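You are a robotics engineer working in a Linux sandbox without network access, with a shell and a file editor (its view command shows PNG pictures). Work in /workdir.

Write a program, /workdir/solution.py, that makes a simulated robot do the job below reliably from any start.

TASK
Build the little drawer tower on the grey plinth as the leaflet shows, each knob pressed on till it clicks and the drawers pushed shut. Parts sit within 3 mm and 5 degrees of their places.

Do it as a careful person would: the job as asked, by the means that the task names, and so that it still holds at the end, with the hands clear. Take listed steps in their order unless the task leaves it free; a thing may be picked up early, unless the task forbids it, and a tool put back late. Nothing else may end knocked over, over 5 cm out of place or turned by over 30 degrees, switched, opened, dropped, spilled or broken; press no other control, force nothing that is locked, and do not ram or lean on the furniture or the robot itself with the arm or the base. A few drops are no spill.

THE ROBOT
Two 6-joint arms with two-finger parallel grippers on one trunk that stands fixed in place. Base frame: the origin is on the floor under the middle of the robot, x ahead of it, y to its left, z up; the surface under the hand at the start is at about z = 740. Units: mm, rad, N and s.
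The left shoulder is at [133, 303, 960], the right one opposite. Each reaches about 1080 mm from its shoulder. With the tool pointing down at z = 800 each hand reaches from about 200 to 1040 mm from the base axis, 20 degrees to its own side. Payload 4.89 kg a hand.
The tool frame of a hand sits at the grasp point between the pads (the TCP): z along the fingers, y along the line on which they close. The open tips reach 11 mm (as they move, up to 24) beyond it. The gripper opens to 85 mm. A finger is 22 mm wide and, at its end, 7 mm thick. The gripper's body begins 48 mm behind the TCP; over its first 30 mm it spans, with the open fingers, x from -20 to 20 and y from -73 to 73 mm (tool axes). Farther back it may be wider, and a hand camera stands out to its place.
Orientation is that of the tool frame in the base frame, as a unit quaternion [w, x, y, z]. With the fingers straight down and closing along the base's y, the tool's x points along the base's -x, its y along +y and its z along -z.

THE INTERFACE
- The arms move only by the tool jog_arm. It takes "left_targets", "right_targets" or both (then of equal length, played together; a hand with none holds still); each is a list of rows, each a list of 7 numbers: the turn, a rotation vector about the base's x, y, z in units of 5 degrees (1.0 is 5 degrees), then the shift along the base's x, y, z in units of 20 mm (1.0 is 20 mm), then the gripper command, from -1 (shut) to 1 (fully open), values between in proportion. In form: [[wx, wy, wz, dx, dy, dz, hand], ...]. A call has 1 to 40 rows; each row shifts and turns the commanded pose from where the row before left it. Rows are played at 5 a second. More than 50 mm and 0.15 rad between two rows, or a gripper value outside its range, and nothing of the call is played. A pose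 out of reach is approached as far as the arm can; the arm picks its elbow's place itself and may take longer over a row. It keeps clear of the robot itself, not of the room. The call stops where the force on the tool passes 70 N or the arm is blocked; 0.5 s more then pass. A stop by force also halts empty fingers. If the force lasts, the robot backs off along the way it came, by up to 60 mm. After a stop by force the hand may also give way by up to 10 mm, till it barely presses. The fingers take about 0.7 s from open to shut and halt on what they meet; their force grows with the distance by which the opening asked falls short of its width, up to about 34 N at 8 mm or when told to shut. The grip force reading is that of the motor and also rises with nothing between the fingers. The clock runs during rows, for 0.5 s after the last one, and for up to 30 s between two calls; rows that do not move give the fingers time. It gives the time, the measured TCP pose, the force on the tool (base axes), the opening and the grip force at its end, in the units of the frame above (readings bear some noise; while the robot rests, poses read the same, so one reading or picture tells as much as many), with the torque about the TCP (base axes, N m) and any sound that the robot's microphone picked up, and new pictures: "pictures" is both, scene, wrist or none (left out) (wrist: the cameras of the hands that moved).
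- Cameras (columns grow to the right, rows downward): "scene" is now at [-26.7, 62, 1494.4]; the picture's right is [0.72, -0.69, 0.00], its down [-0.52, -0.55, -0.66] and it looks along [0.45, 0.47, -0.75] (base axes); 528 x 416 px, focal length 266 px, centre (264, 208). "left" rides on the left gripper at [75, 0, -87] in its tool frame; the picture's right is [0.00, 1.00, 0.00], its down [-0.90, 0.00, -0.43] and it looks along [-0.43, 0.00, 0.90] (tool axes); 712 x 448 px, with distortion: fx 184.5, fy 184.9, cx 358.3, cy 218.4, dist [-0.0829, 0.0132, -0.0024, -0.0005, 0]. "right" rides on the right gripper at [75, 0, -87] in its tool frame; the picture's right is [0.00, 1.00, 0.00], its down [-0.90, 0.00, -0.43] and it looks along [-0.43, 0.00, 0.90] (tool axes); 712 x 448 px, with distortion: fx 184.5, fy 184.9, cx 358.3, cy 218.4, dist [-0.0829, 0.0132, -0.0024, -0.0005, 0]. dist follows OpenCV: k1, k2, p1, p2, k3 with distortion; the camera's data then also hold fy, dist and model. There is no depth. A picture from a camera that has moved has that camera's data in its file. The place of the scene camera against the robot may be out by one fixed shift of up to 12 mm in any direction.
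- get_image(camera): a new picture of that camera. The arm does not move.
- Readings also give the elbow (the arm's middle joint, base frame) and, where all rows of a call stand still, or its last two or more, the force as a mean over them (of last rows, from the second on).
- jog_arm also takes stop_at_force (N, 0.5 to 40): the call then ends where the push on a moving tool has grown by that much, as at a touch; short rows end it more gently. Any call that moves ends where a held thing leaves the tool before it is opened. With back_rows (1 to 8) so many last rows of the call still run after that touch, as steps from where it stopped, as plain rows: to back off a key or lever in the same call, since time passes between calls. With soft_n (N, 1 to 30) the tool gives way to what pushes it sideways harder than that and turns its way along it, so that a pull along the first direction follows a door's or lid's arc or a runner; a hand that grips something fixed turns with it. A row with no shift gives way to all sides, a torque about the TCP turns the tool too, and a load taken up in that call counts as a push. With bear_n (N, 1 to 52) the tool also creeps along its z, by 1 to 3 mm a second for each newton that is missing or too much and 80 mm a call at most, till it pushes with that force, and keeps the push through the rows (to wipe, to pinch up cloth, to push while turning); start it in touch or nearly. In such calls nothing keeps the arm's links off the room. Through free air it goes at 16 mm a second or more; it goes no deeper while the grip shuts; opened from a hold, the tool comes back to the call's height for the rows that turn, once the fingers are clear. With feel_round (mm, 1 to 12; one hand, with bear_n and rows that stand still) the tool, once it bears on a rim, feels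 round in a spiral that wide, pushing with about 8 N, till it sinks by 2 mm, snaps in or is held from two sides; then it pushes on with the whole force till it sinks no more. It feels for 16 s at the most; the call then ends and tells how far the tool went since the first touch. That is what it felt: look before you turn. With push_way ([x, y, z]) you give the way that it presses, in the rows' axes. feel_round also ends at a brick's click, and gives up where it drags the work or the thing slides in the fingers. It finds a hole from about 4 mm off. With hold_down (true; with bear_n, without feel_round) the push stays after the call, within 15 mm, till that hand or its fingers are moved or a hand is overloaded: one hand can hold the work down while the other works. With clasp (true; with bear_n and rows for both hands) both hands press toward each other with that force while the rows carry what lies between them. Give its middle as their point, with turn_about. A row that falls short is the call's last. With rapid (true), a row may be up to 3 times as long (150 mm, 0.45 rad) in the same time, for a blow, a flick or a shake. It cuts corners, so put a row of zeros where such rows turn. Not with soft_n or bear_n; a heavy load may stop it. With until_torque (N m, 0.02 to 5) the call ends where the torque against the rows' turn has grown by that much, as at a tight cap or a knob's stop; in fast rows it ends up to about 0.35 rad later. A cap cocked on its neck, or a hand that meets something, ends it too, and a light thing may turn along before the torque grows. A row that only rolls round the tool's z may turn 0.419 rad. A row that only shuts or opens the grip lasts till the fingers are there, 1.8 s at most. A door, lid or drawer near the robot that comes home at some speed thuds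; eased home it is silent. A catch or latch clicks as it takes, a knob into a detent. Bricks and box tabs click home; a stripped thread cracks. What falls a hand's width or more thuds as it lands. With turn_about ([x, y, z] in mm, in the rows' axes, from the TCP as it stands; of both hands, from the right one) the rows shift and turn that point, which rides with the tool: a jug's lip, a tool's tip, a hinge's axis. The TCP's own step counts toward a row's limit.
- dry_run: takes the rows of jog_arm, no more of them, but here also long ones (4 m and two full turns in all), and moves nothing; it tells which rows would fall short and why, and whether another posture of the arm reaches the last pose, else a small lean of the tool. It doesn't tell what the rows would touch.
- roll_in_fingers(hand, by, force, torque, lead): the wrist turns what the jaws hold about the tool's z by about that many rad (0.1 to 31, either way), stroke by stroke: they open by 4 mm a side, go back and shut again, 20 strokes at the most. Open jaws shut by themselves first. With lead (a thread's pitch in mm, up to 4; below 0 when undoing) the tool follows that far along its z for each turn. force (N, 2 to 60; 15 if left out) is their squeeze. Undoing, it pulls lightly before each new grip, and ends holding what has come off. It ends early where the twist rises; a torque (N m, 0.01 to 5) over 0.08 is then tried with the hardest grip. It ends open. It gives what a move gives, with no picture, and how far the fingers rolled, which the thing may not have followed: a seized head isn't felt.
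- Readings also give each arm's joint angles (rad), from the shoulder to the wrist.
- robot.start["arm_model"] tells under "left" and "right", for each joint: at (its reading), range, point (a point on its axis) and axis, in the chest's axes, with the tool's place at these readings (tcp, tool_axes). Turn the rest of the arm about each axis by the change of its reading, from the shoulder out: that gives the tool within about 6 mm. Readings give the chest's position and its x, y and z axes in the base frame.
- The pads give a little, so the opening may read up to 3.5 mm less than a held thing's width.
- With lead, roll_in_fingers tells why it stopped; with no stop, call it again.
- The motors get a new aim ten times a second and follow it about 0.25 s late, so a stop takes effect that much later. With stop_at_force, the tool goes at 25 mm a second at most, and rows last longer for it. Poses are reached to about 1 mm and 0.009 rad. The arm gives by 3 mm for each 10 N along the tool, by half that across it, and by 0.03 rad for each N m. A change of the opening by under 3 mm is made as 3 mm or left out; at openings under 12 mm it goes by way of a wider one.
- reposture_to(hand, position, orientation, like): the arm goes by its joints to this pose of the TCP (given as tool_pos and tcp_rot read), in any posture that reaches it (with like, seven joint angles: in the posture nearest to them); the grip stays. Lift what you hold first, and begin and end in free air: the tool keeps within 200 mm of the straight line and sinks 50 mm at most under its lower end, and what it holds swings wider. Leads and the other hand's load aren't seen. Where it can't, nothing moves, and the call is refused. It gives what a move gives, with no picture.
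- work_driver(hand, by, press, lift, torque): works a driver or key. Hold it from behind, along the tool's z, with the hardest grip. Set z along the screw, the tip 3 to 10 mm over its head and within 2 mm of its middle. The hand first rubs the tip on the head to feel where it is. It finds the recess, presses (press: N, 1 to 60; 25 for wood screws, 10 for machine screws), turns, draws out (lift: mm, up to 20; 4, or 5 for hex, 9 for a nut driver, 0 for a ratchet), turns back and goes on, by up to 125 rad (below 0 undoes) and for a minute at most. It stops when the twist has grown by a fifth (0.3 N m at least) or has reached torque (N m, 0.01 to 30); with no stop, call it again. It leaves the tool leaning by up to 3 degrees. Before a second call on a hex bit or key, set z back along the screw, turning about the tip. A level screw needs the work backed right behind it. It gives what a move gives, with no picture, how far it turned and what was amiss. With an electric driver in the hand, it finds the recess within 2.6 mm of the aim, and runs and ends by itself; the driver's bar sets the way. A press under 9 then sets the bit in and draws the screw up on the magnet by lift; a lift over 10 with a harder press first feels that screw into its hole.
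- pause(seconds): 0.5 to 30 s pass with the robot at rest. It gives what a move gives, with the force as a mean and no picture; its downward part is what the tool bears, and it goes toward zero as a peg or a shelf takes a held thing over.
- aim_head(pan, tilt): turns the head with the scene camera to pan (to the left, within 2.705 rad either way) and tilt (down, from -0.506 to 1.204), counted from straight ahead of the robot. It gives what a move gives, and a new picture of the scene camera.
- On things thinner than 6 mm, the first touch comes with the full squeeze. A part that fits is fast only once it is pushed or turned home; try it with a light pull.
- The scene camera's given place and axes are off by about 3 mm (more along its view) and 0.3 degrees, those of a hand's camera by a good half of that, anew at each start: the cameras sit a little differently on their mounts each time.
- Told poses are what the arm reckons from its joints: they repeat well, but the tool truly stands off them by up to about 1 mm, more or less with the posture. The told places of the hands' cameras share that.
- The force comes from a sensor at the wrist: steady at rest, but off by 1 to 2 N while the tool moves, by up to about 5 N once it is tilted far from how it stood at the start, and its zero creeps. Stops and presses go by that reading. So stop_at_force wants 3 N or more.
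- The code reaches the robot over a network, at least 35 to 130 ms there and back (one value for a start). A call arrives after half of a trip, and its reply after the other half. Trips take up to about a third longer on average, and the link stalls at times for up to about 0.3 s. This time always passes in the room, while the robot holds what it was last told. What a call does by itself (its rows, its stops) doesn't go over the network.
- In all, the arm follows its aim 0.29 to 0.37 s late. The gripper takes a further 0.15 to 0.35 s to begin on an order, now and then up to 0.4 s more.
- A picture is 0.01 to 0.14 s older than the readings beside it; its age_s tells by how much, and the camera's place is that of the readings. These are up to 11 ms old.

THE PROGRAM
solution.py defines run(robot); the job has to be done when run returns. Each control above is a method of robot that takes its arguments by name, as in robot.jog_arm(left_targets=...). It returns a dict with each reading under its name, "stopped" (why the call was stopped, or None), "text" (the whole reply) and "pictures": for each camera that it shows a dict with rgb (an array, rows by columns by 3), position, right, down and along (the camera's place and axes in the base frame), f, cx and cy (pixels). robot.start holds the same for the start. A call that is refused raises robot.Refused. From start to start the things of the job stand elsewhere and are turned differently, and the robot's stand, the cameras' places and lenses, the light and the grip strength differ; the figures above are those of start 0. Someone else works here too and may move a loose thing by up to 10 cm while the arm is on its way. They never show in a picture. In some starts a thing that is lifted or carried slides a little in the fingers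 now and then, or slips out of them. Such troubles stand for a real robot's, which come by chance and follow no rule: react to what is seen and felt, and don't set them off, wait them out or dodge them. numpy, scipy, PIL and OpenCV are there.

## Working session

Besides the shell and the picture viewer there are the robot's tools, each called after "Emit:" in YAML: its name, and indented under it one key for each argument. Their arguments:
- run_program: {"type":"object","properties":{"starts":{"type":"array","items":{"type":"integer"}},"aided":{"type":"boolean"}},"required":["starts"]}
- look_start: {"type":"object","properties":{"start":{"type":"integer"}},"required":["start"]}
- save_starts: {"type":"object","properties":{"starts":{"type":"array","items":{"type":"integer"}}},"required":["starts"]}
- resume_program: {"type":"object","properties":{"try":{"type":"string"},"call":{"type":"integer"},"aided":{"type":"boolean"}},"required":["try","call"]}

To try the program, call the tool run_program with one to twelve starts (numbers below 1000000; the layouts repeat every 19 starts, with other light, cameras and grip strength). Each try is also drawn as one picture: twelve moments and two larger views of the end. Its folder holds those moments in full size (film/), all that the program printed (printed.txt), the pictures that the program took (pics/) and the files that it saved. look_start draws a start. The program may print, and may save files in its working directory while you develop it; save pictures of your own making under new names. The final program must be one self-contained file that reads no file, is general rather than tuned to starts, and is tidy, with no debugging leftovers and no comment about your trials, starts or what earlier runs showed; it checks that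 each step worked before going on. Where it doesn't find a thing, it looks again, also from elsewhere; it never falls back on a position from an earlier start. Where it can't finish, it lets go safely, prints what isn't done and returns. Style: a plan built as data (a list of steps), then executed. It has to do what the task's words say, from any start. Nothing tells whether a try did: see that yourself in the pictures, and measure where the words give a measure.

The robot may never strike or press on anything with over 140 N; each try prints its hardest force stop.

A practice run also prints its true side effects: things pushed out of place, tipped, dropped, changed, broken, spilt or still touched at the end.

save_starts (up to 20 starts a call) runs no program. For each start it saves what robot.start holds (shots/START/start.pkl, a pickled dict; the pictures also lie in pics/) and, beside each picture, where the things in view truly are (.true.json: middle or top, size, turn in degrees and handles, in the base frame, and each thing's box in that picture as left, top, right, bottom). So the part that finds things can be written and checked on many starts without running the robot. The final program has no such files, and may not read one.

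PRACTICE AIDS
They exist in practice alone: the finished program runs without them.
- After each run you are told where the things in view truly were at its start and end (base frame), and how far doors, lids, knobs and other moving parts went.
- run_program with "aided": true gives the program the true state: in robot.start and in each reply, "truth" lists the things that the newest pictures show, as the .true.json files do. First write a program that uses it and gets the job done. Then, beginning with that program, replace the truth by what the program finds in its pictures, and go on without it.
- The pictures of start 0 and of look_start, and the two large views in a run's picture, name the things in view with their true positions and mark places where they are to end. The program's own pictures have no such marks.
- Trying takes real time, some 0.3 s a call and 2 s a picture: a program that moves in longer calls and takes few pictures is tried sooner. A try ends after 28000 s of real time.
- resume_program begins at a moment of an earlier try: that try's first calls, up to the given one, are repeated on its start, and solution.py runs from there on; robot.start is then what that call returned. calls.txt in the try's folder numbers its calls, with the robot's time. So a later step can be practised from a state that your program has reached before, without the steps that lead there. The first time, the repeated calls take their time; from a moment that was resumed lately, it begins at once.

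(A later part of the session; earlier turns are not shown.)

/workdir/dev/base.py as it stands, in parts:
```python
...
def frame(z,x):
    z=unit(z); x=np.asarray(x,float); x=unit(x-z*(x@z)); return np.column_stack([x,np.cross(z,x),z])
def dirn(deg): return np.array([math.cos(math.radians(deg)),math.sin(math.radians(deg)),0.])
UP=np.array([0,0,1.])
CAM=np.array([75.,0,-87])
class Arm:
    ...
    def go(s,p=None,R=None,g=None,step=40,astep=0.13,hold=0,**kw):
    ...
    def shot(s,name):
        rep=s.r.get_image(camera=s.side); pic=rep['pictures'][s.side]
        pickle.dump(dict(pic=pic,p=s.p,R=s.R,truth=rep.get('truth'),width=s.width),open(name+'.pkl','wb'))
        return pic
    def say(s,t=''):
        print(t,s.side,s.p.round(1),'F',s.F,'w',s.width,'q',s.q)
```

View /workdir/pics/a.png

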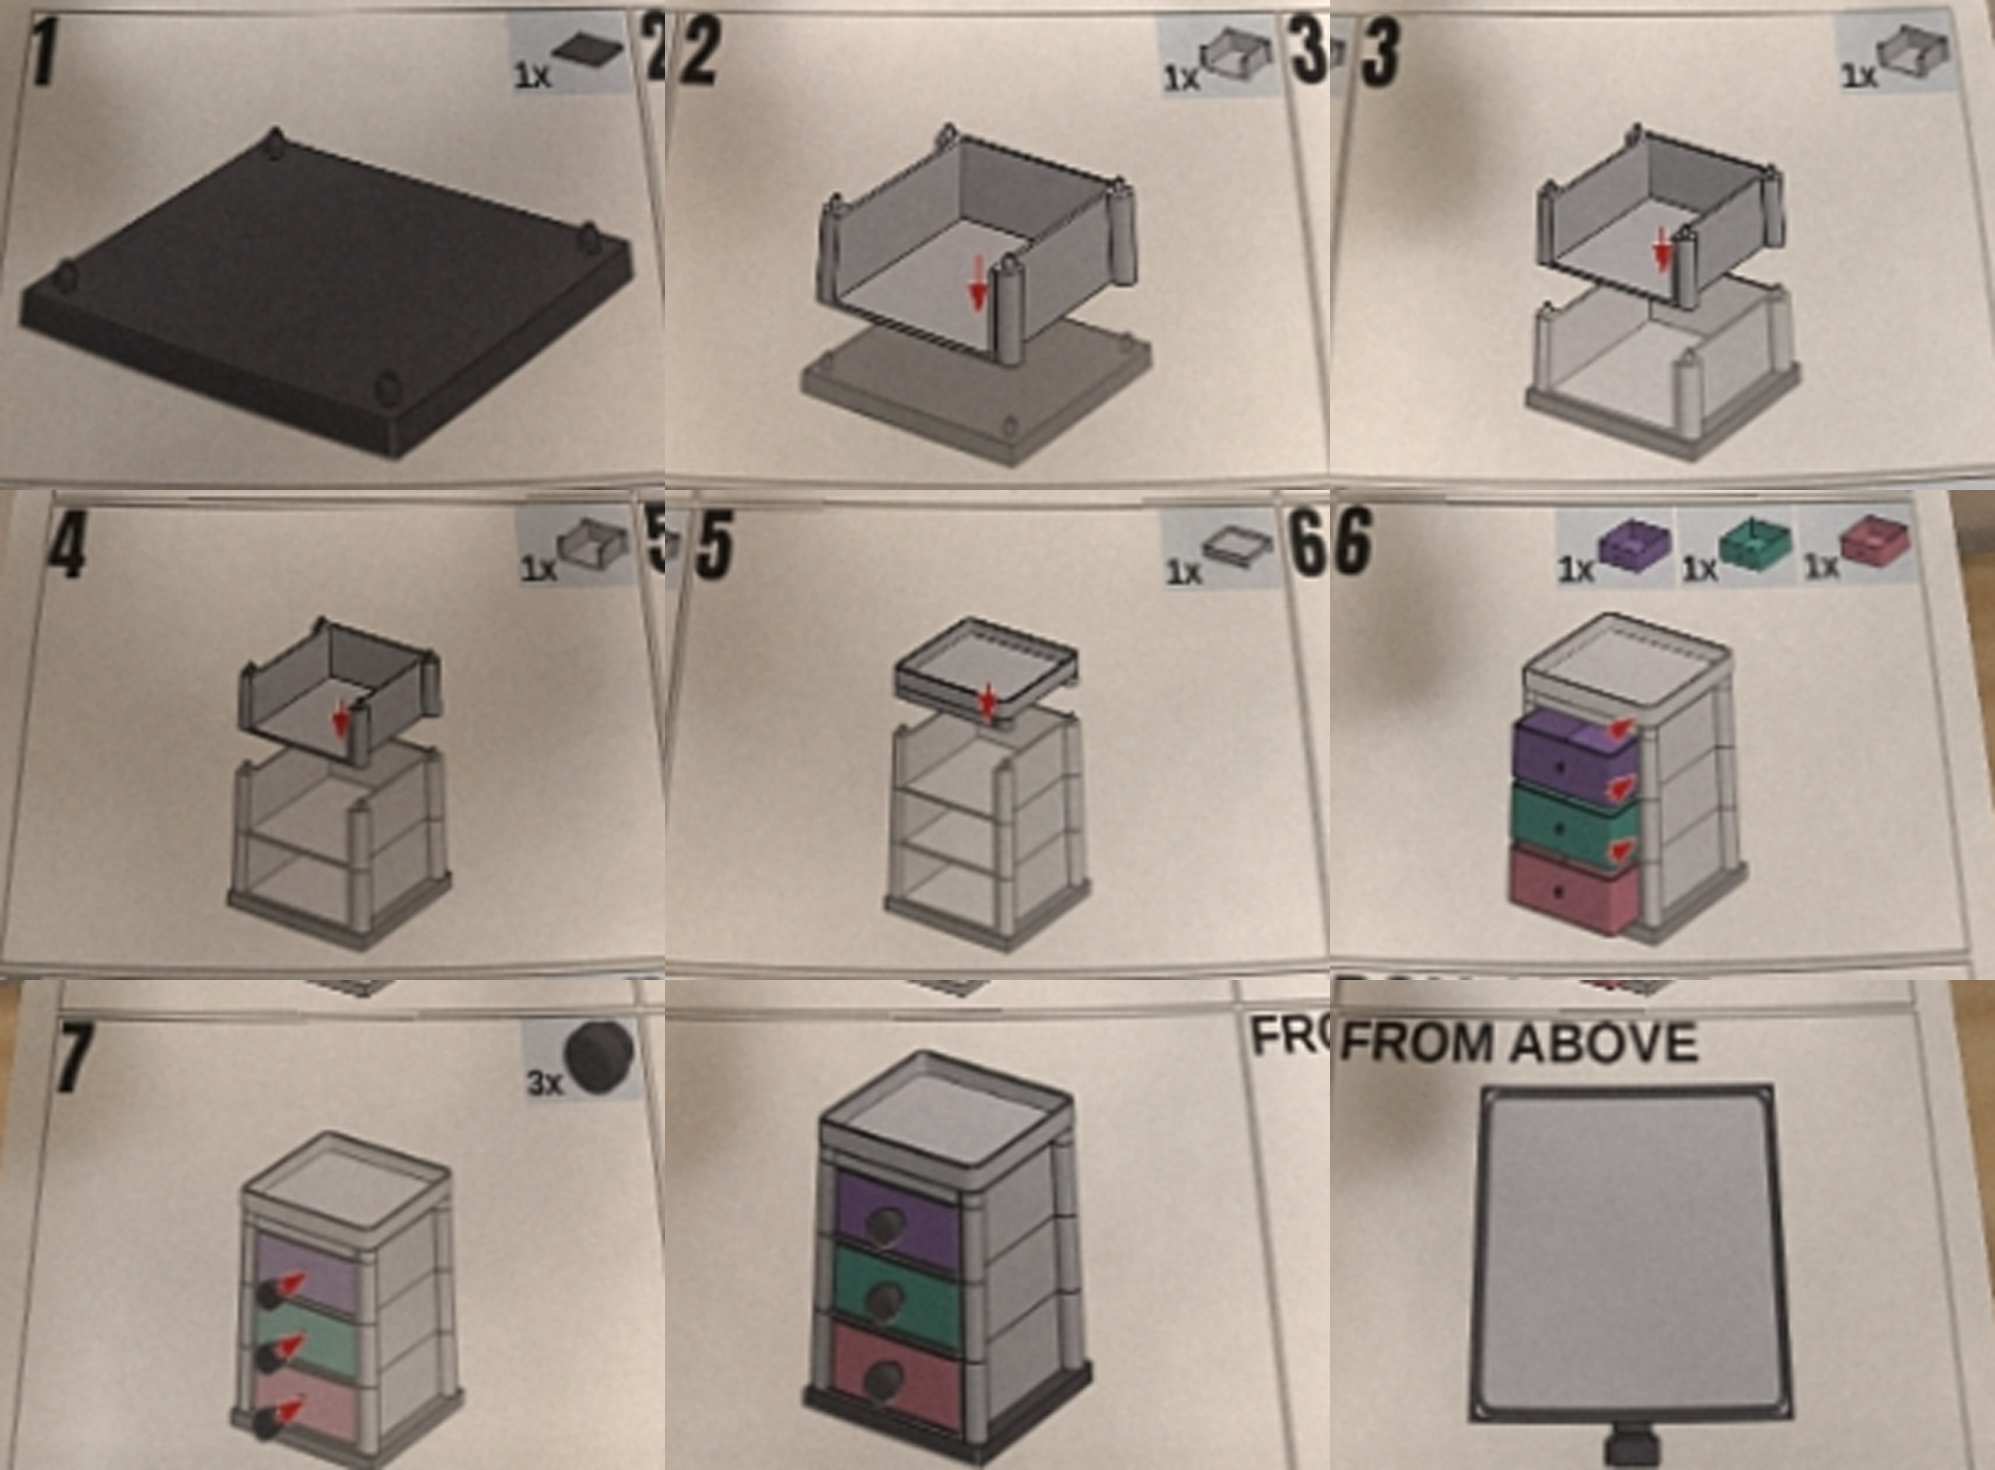

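View /workdir/pics/c.png

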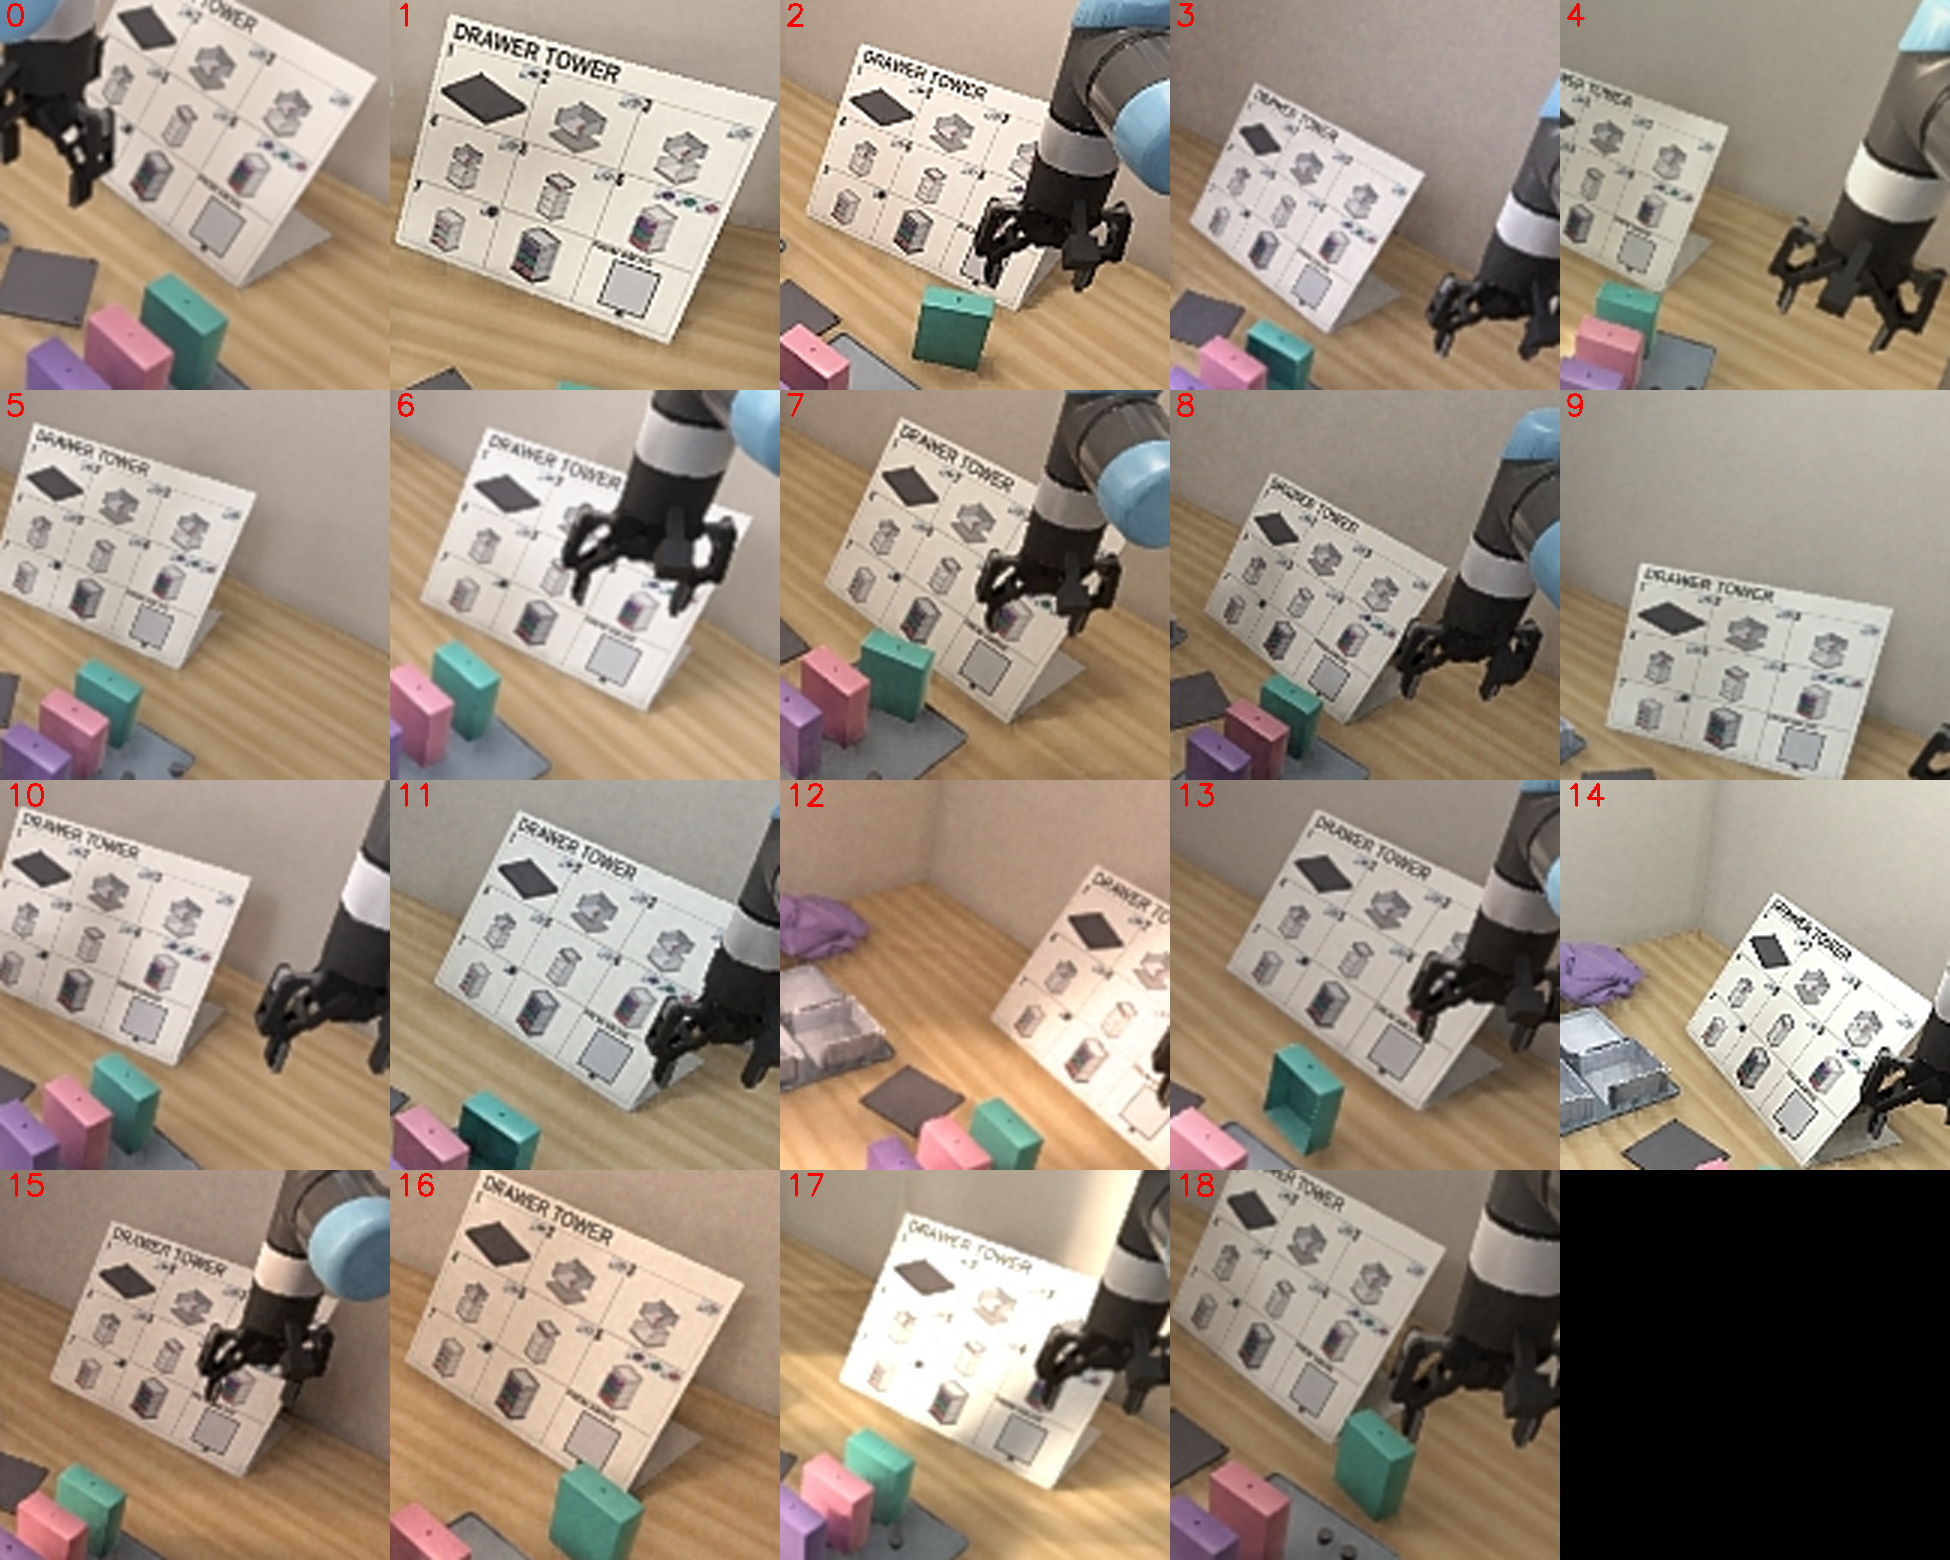

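```bash
cd /workdir; cat >> dev/base.py <<'E'
def tool(yaw,tilt=0):
    """camera side (tool x) points along yaw; tilt>0: fingers lean towards the camera's side (camera looks more straight down)"""
    d=dirn(yaw); t=math.radians(tilt)
    return frame(-UP*math.cos(t)+d*math.sin(t),d)
def look(A,name,target,yaw,tilt,dist,ang=0):
    """put target on the ray ang degrees from tool z (towards the camera axis) at dist from the camera"""
    R=tool(yaw,tilt); a=math.radians(ang); ray=R@np.array([-math.sin(a),0,math.cos(a)])
    p=np.asarray(target,float)-ray*dist-R@CAM
    A.go(p,R); A.say(name); A.shot(name)
E
cat > dev/e1.py <<'E'
def run(robot):
    L=Arm(robot,'left')
    P=[533,166,750]
    L.go([560,220,950])
    look(L,'p0',P,180,20,150,20)
    look(L,'p1',P,139,0,150,15)
    look(L,'p2',P,90,0,150,15)
    L.go(L.p+UP*100)
    look(L,'k0',[533,-102,750],180,0,260,20)
    look(L,'d0',[440,-15,860],180,0,140,15)
    look(L,'d1',[525,-15,860],180,20,130,15)
    L.go(L.p+UP*60)
    look(L,'d2',[525,-15,830],90,-10,190,20)
    look(L,'d3',[525,-15,820],45,-15,210,20)
    look(L,'d4',[525,-15,820],20,-20,200,20)
    L.go(L.p+UP*100)
    L.go([500,370,950],tool(90))
    F=[434,372,790]
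    look(L,'f0',F,90,0,150,15)
    look(L,'f1',F,180,15,150,15)
    look(L,'f2',F,180,-25,170,20)
    look(L,'f3',F,225,-25,170,20)
    look(L,'f4',F,270,-25,170,20)
    L.go(L.p+UP*60)
    T=[588,522,770]
    look(L,'t0',T,180,15,160,15)
    look(L,'t1',T,100,-15,170,20)
    look(L,'t2',T,45,-20,170,20)
    look(L,'t3',T,20,-20,170,20)
    Rr=Arm(robot,'right')
    look(Rr,'k1',[370,-120,755],180,0,135,25)
    look(Rr,'k2',[370,-120,755],250,-25,135,25)
    look(Rr,'k3',[370,-120,755],270,-45,150,25)
    look(Rr,'d5',[355,-15,855],270,-45,150,25)
E
cat dev/base.py dev/e1.py > solution.py
```

```text
(no output)
```

Emit:
run_program:
  starts: [1]

```text
start 1: the program ran to its end; ended at 61 s after 50 calls; force stops 1, the hardest at 70 N; side effects: none; picture: runs/004_start1/film.png
truly, at the start (base frame, mm): grey plinth middle [533.0, 166.0, 748.0], turned 139.0 degrees; tower frame middle [434.0, 372.0, 770.0], turned -91.0 degrees; little pink drawer middle [440.0, -15.0, 803.0], turned -90.0 degrees; tower frame middle [436.0, 524.0, 770.0], turned -91.0 degrees; little teal drawer middle [525.0, -15.0, 803.0], turned -90.0 degrees; tower frame middle [586.0, 370.0, 770.0], turned -91.0 degrees; little purple drawer middle [355.0, -15.0, 803.0], turned -90.0 degrees; tower top middle [588.0, 522.0, 757.0], turned -91.0 degrees; drawer knob middle [370.0, -120.0, 752.0], turned 90.0 degrees; drawer knob middle [533.0, -102.0, 752.0], turned -23.0 degrees; drawer knob middle [494.0, -174.0, 750.0], turned -33.0 degrees; drawer tray middle [440.0, -55.0, 745.0], turned -90.0 degrees; frame tray middle [511.0, 447.0, 745.0], turned -91.0 degrees; leaflet middle [886.0, 99.0, 873.0], turned -101.0 degrees
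truly, at the end (base frame, mm): grey plinth middle [533.0, 166.0, 748.0], turned 139.0 degrees; tower frame middle [434.0, 372.0, 770.0], turned -91.0 degrees; little pink drawer middle [373.0, -14.0, 791.0], turned -90.0 degrees; tower frame middle [436.0, 524.0, 770.0], turned -91.0 degrees; little teal drawer middle [525.0, -15.0, 803.0], turned -90.0 degrees; tower frame middle [586.0, 370.0, 770.0], turned -91.0 degrees; little purple drawer middle [269.0, -13.0, 766.0], turned -90.0 degrees; tower top middle [588.0, 522.0, 757.0], turned -91.0 degrees; drawer knob middle [370.0, -120.0, 752.0], turned 90.0 degrees; drawer knob middle [533.0, -102.0, 752.0], turned -23.0 degrees; frame tray middle [511.0, 447.0, 745.0], turned -91.0 degrees; drawer tray middle [440.0, -55.0, 745.0], turned -90.0 degrees; lilac pyjama shorts middle [639.0, 724.0, 774.0], its own corners (two of the hem, then the upper outer ends) [[629.0, 678.0, 741.0], [758.0, 687.0, 741.0], [757.0, 791.0, 745.0], [609.0, 817.0, 742.0]], the middle of its top edge [715.0, 744.0, 741.0], 18% lying open
p0 left [573.9 166.3 793. ] F [-0.3  0.2  0.8] w 85.2 q [0.192, 0.606, 0.0, 1.674, 1.937, 1.499, 0.18]
p1 left [560.7 142.4 807.8] F [ 0.   0.  -0.2] w 85.2 q [0.272, 0.469, 0.0, 1.932, 2.402, 1.576, -0.44]
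p2 left [532.9 129.5 806.9] F [-0.2  0.5  0.2] w 85.2 q [0.307, 0.442, 0.0, 1.981, 2.417, 1.571, -1.265]
k0 left [ 519.5 -101.7  907. ] F [ 0.   0.4 -0.2] w 85.2 q [0.658, 0.569, 0.0, 1.449, 2.016, 1.578, 0.653]
d0 left [478.1 -14.9 908.1] F [ 0.  -0.3 -0.1] w 85.2 q [0.578, 0.37, 0.0, 1.756, 2.129, 1.562, 0.579]
d1 left [577.4 -14.7 882. ] F [-0.5  0.3  0.7] w 85.2 q [0.445, 0.691, 0.0, 1.264, 1.634, 1.422, 0.422]
d2 left [525.7  -8.5 921.3] F [0.1 0.1 0.2] w 85.2 q [0.469, 0.375, 0.0, 1.74, 2.192, 1.417, -1.101]
d3 left [542.7   3.  927.8] F [-0.5 -0.3  0.8] w 85.2 q [0.405, 0.436, 0.0, 1.595, 1.937, 1.325, -1.96]
d4 left [551.8  -5.8 917.5] F [-0.8  0.4  0.6] w 85.2 q [0.417, 0.555, 0.0, 1.41, 1.705, 1.339, -2.407]
f0 left [434.3 335.9 847.5] F [0.1 0.2 0.3] w 85.2 q [-0.136, 0.003, 0.0, 2.421, 2.424, 1.569, -1.709]
f1 left [483.6 372.2 837.3] F [-0.7  0.3  0.6] w 85.2 q [-0.18, 0.227, 0.0, 2.131, 2.103, 1.618, -0.173]
f2 left [419.3 371.9 863.6] F [ 0.3  0.2 -1.1] w 85.2 q [-0.353, -0.162, 0.0, 2.761, 3.007, 1.422, -0.323]
f3 left [423.  361.5 862.8] F [ 0.4  0.4 -1.1] w 85.2 q [-0.01, -0.023, 0.0, 2.616, 2.915, 1.873, 0.728]
f4 left [433.6 356.8 862.5] F [ 0.1  0.4 -0.3] w 85.2 q [0.084, 0.075, 0.0, 2.361, 2.396, 2.007, 1.662]
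t0 left [637.1 521.8 827.5] F [-0.1 -0.2  0.7] w 85.2 q [-0.367, 0.555, 0.0, 1.662, 1.969, 1.662, -0.358]
t1 left [588.3 523.8 844. ] F [ 0.5 -0.2  0.1] w 85.2 q [-0.56, 0.346, 0.0, 1.993, 2.244, 1.326, -1.963]
t2 left [595.  528.5 844.4] F [-1.  -0.4  0.8] w 85.2 q [-0.492, 0.471, 0.0, 1.738, 1.873, 1.475, -2.866]
t3 left [596.2 525.6 844.6] F [-0.6  0.1  0.6] w 85.2 q [-0.456, 0.487, 0.0, 1.709, 1.847, 1.541, -3.06]
STOP stopped in row 8 (right hand): the force on the tool passed its limit at 70 N (the readings are from after the stop); the commanded pose is now the measured one
k1 right [ 415.4 -136.   820.5] F [0.3 0.4 0.9] w 85.2 q [0.375, 0.229, 0.0, 2.258, 2.489, 1.573, 0.377]
k2 right [ 370.9 -119.   794.6] F [ 0.  -0.1  0.7] w 85.2 q [0.241, 0.288, 0.0, 2.601, 3.147, 1.215, -0.934]
k3 right [ 370.7 -146.5  797.2] F [ 0.7 -0.3  0.4] w 85.2 q [-0.103, 0.311, 0.0, 2.656, 2.866, 0.792, -1.71]
d5 right [354.3 -41.  898.9] F [ 1.1 -1.  -0.8] w 85.2 q [0.236, 0.08, 0.0, 2.513, 2.813, 0.817, -1.25]
```

```bash
cd /workdir; cat > dev/sheet.py <<'E'
import pickle,cv2,numpy as np,sys
def sheet(d,names,out,cols=2,sc=2,crop=(150,0,560,330)):
    ims=[]
    for n in names:
        im=pickle.load(open(f'{d}/{n}.pkl','rb'))['pic']['rgb'][:,:,::-1]
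        im=cv2.resize(im[crop[1]:crop[3],crop[0]:crop[2]],None,fx=sc,fy=sc,interpolation=cv2.INTER_CUBIC)
        cv2.putText(im,n,(5,25),0,1,(0,0,255),2); ims.append(im)
    while len(ims)%cols: ims.append(ims[0]*0)
    cv2.imwrite(out,np.vstack([np.hstack(ims[i:i+cols]) for i in range(0,len(ims),cols)]))
E
cd dev; python3 -c "
from sheet import *
d='../runs/004_start1'
sheet(d,['p0','p1','d0','d1','d3','d4'],'../pics/a.png',3,1.6)
sheet(d,['f0','f1','f2','f3','t0','t2'],'../pics/b.png',3,1.6)
sheet(d,['k1','k2','k3','d5'],'../pics/c.png',2,3,(250,120,470,290))
"
```

```text
(no output)
```

View /workdir/pics/a.png

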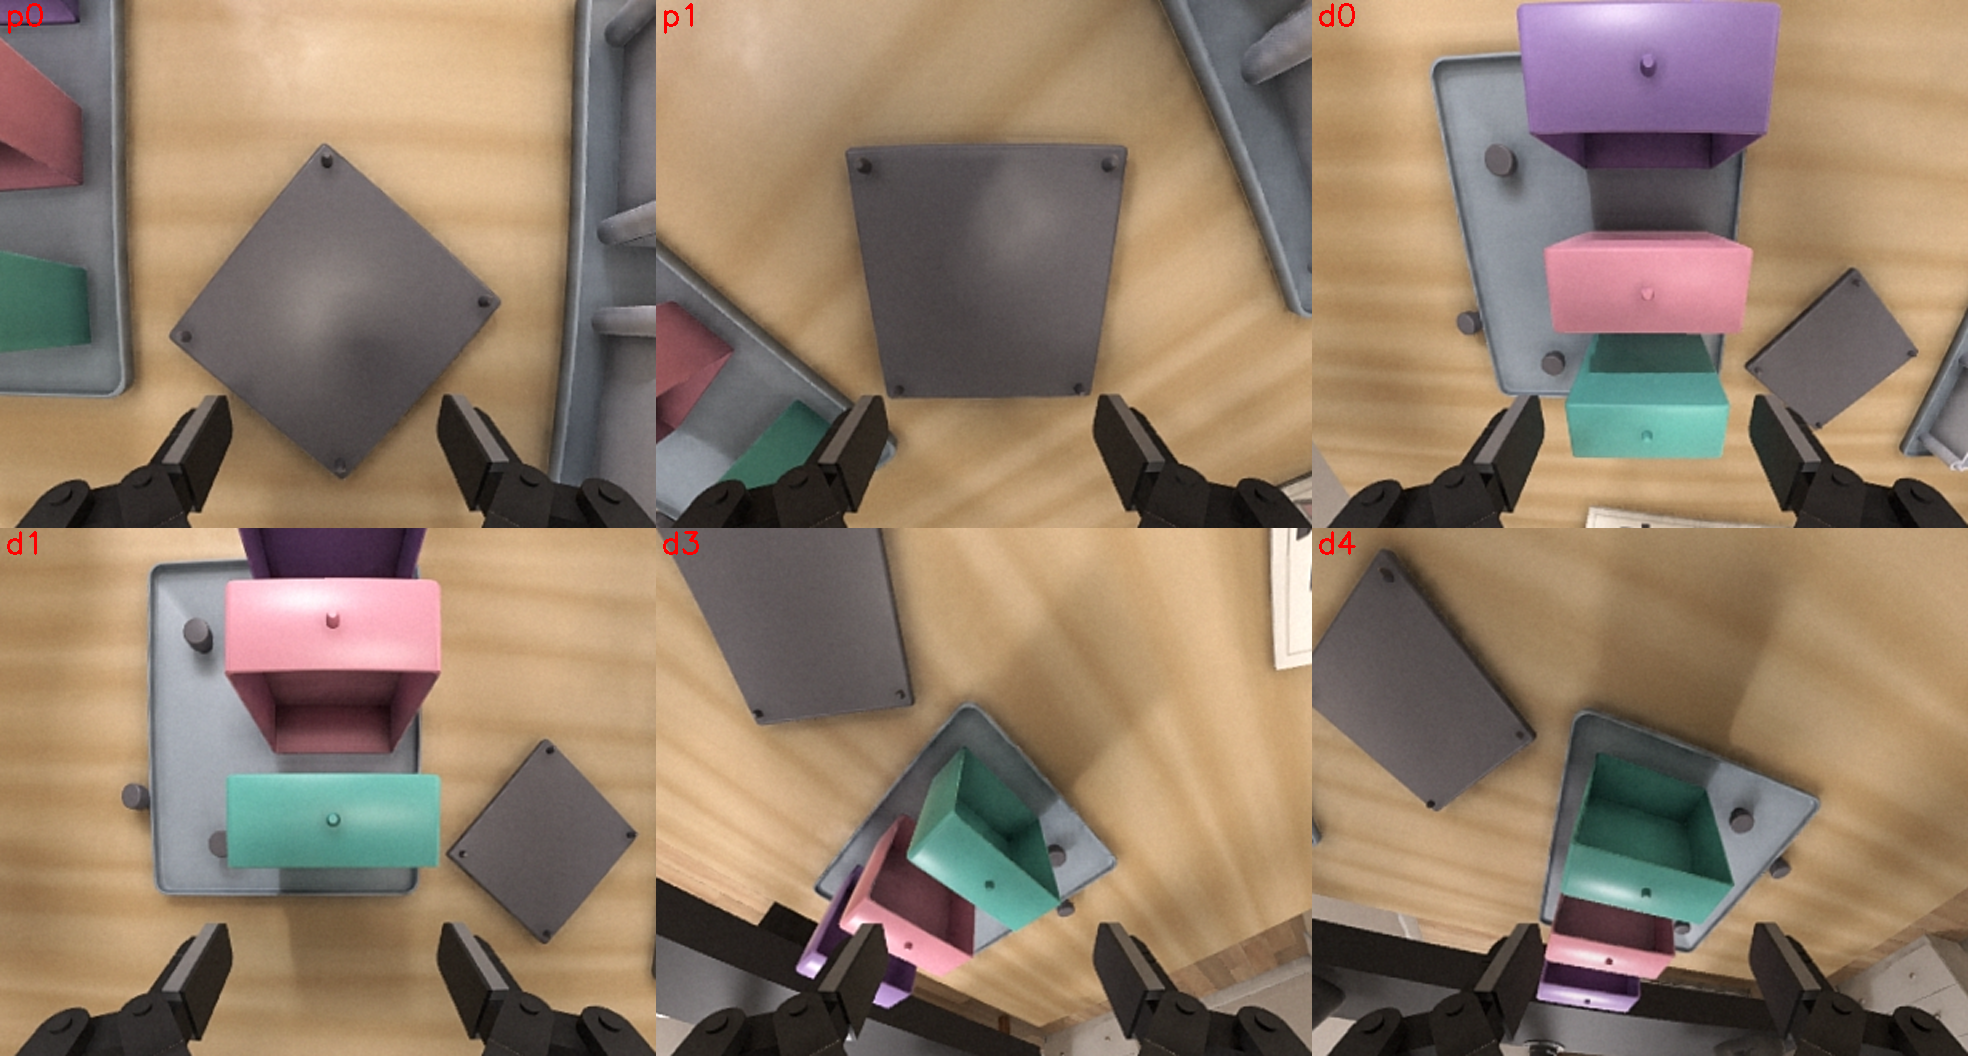

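View /workdir/pics/b.png

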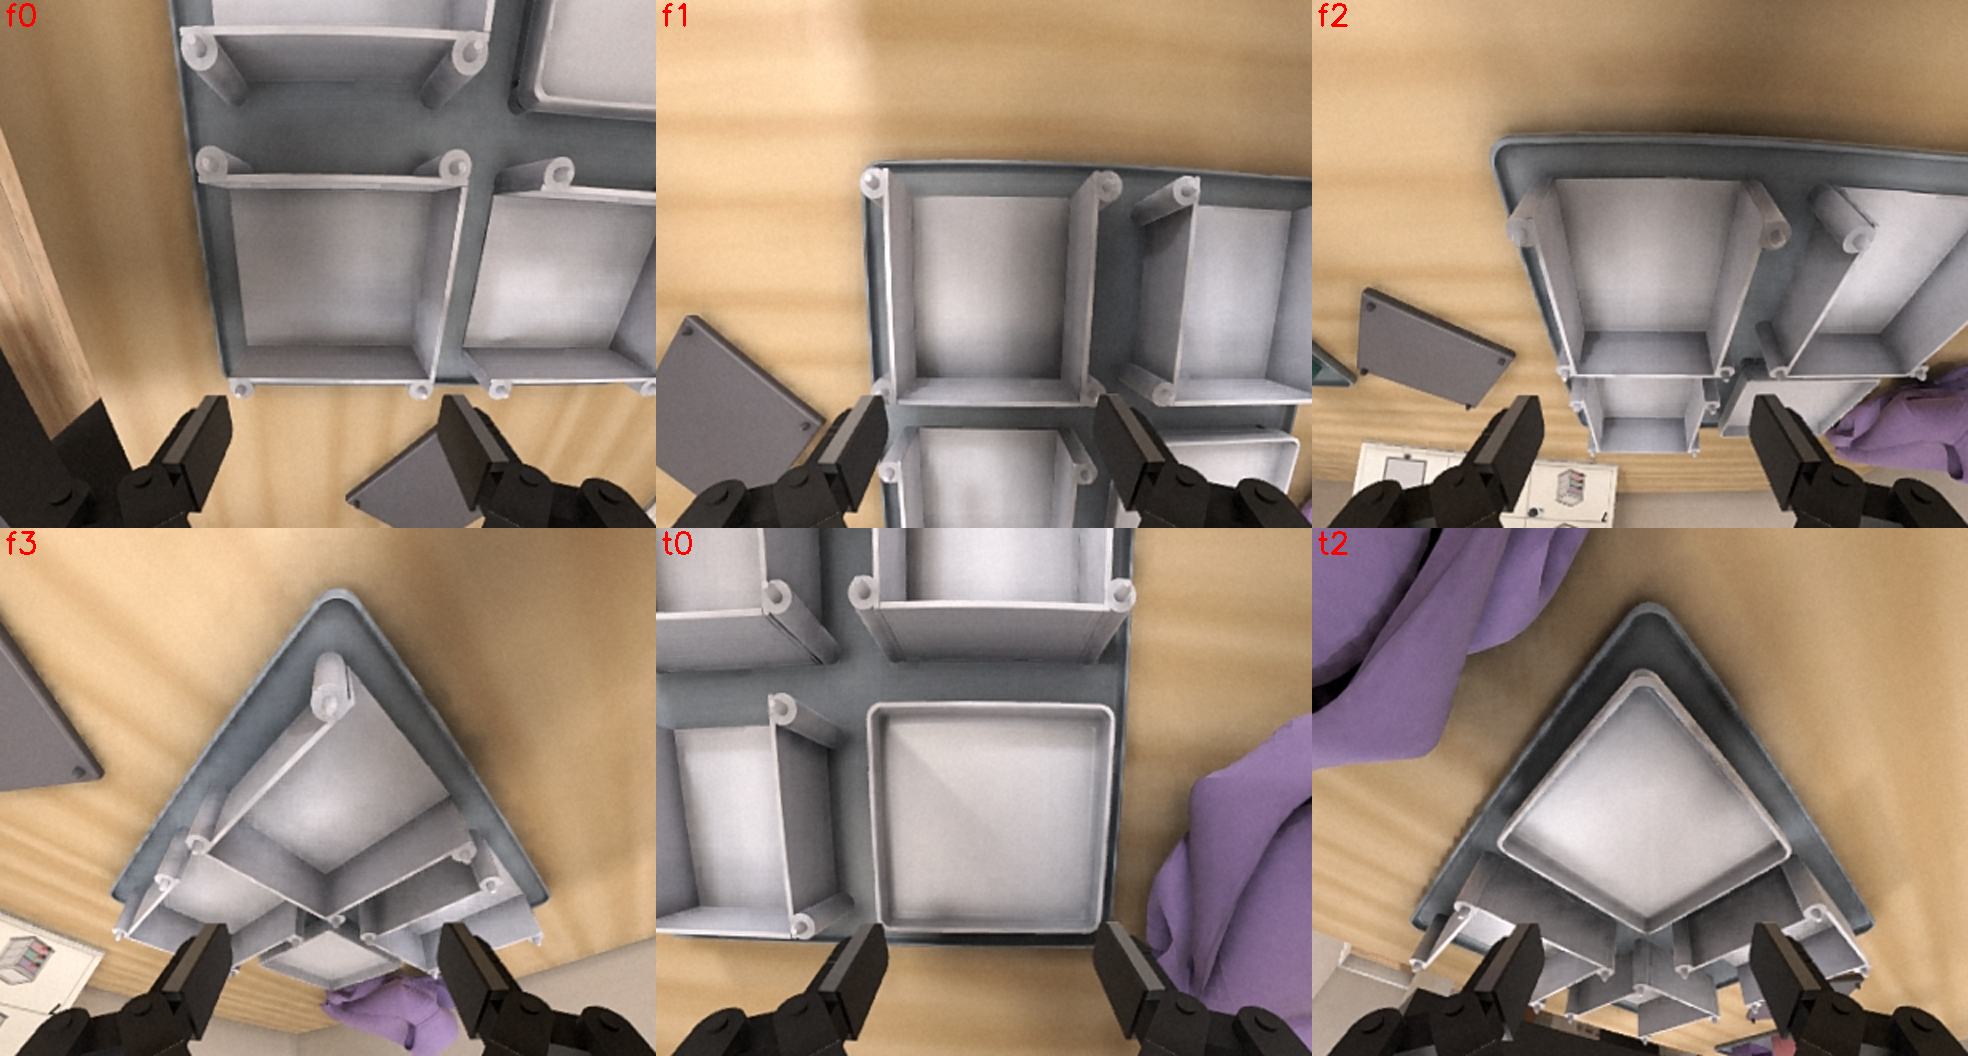

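View /workdir/pics/c.png

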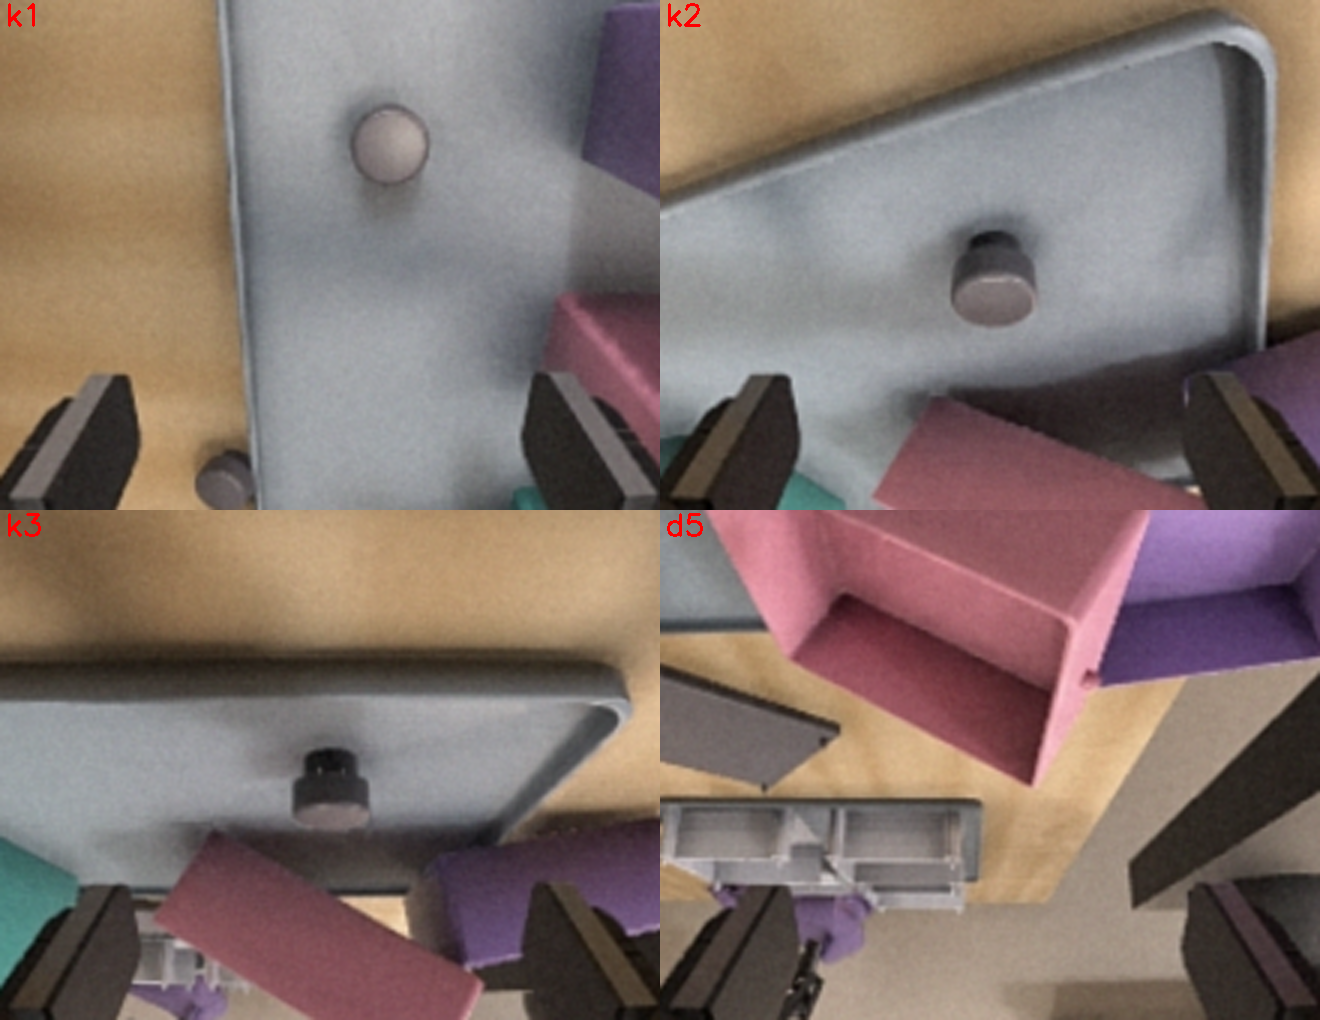

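```bash
cd /workdir/dev; cat > meas.py <<'E'
import pickle,cv2,numpy as np,math
from scipy.spatial.transform import Rotation as Rot
from scipy.optimize import least_squares
from scipy.ndimage import map_coordinates
def load(d,n): return pickle.load(open(f'{d}/{n}.pkl','rb'))
def proj(pic,P,cal=np.zeros(6)):
    A=np.array([pic['right'],pic['down'],pic['along']])
    Q=(P-pic['position'])@A.T
    Q=(Q-cal[:3])@Rot.from_rotvec(cal[3:6]/100).as_matrix()
    x,y=Q[...,0]/Q[...,2],Q[...,1]/Q[...,2]
    k1,k2,p1,p2,k3=pic['dist']; r2=x*x+y*y; s=1+k1*r2+k2*r2*r2
    xd=x*s+2*p1*x*y+p2*(r2+2*x*x); yd=y*s+p1*(r2+2*y*y)+2*p2*x*y
    return np.stack([pic['f']*xd+pic['cx'],pic['fy']*yd+pic['cy']],-1)
def rect(pic,c,yaw,z,half=80,res=0.2,cal=np.zeros(6),ax=None):
    g=np.arange(-half,half,res); X,Y=np.meshgrid(g,-g)
    a=math.radians(yaw); ex=np.array([math.cos(a),math.sin(a),0]); ey=np.array([-math.sin(a),math.cos(a),0])
    if ax is not None: ex,ey=ax
    P=np.array([c[0],c[1],z])+X[...,None]*ex+Y[...,None]*ey
    uv=proj(pic,P,cal).astype(np.float32)
    im=cv2.remap(np.ascontiguousarray(pic['rgb'][:,:,::-1]),uv[...,0],uv[...,1],cv2.INTER_CUBIC)
    for v in range(-half+10,half,10):
        i=int((v+half)/res); cv2.line(im,(i,0),(i,12),(0,0,255)); cv2.line(im,(0,i),(12,i),(0,0,255))
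    return im
E
python3 -c "
from meas import *
d='../runs/004_start1'
ims=[rect(load(d,n)['pic'],c,y,z,75,.25) for n,c,y,z in [('p0',(533,166),139,750),('p1',(533,166),139,750),('t0',(588,522),-91,771),('f0',(434,372),-91,790),('f1',(434,372),-91,790),('d1',(525,-15),-90,855)]]
cv2.imwrite('../pics/a.png',np.vstack([np.hstack(ims[:3]),np.hstack(ims[3:])]))
"
```

```text
(no output)
```

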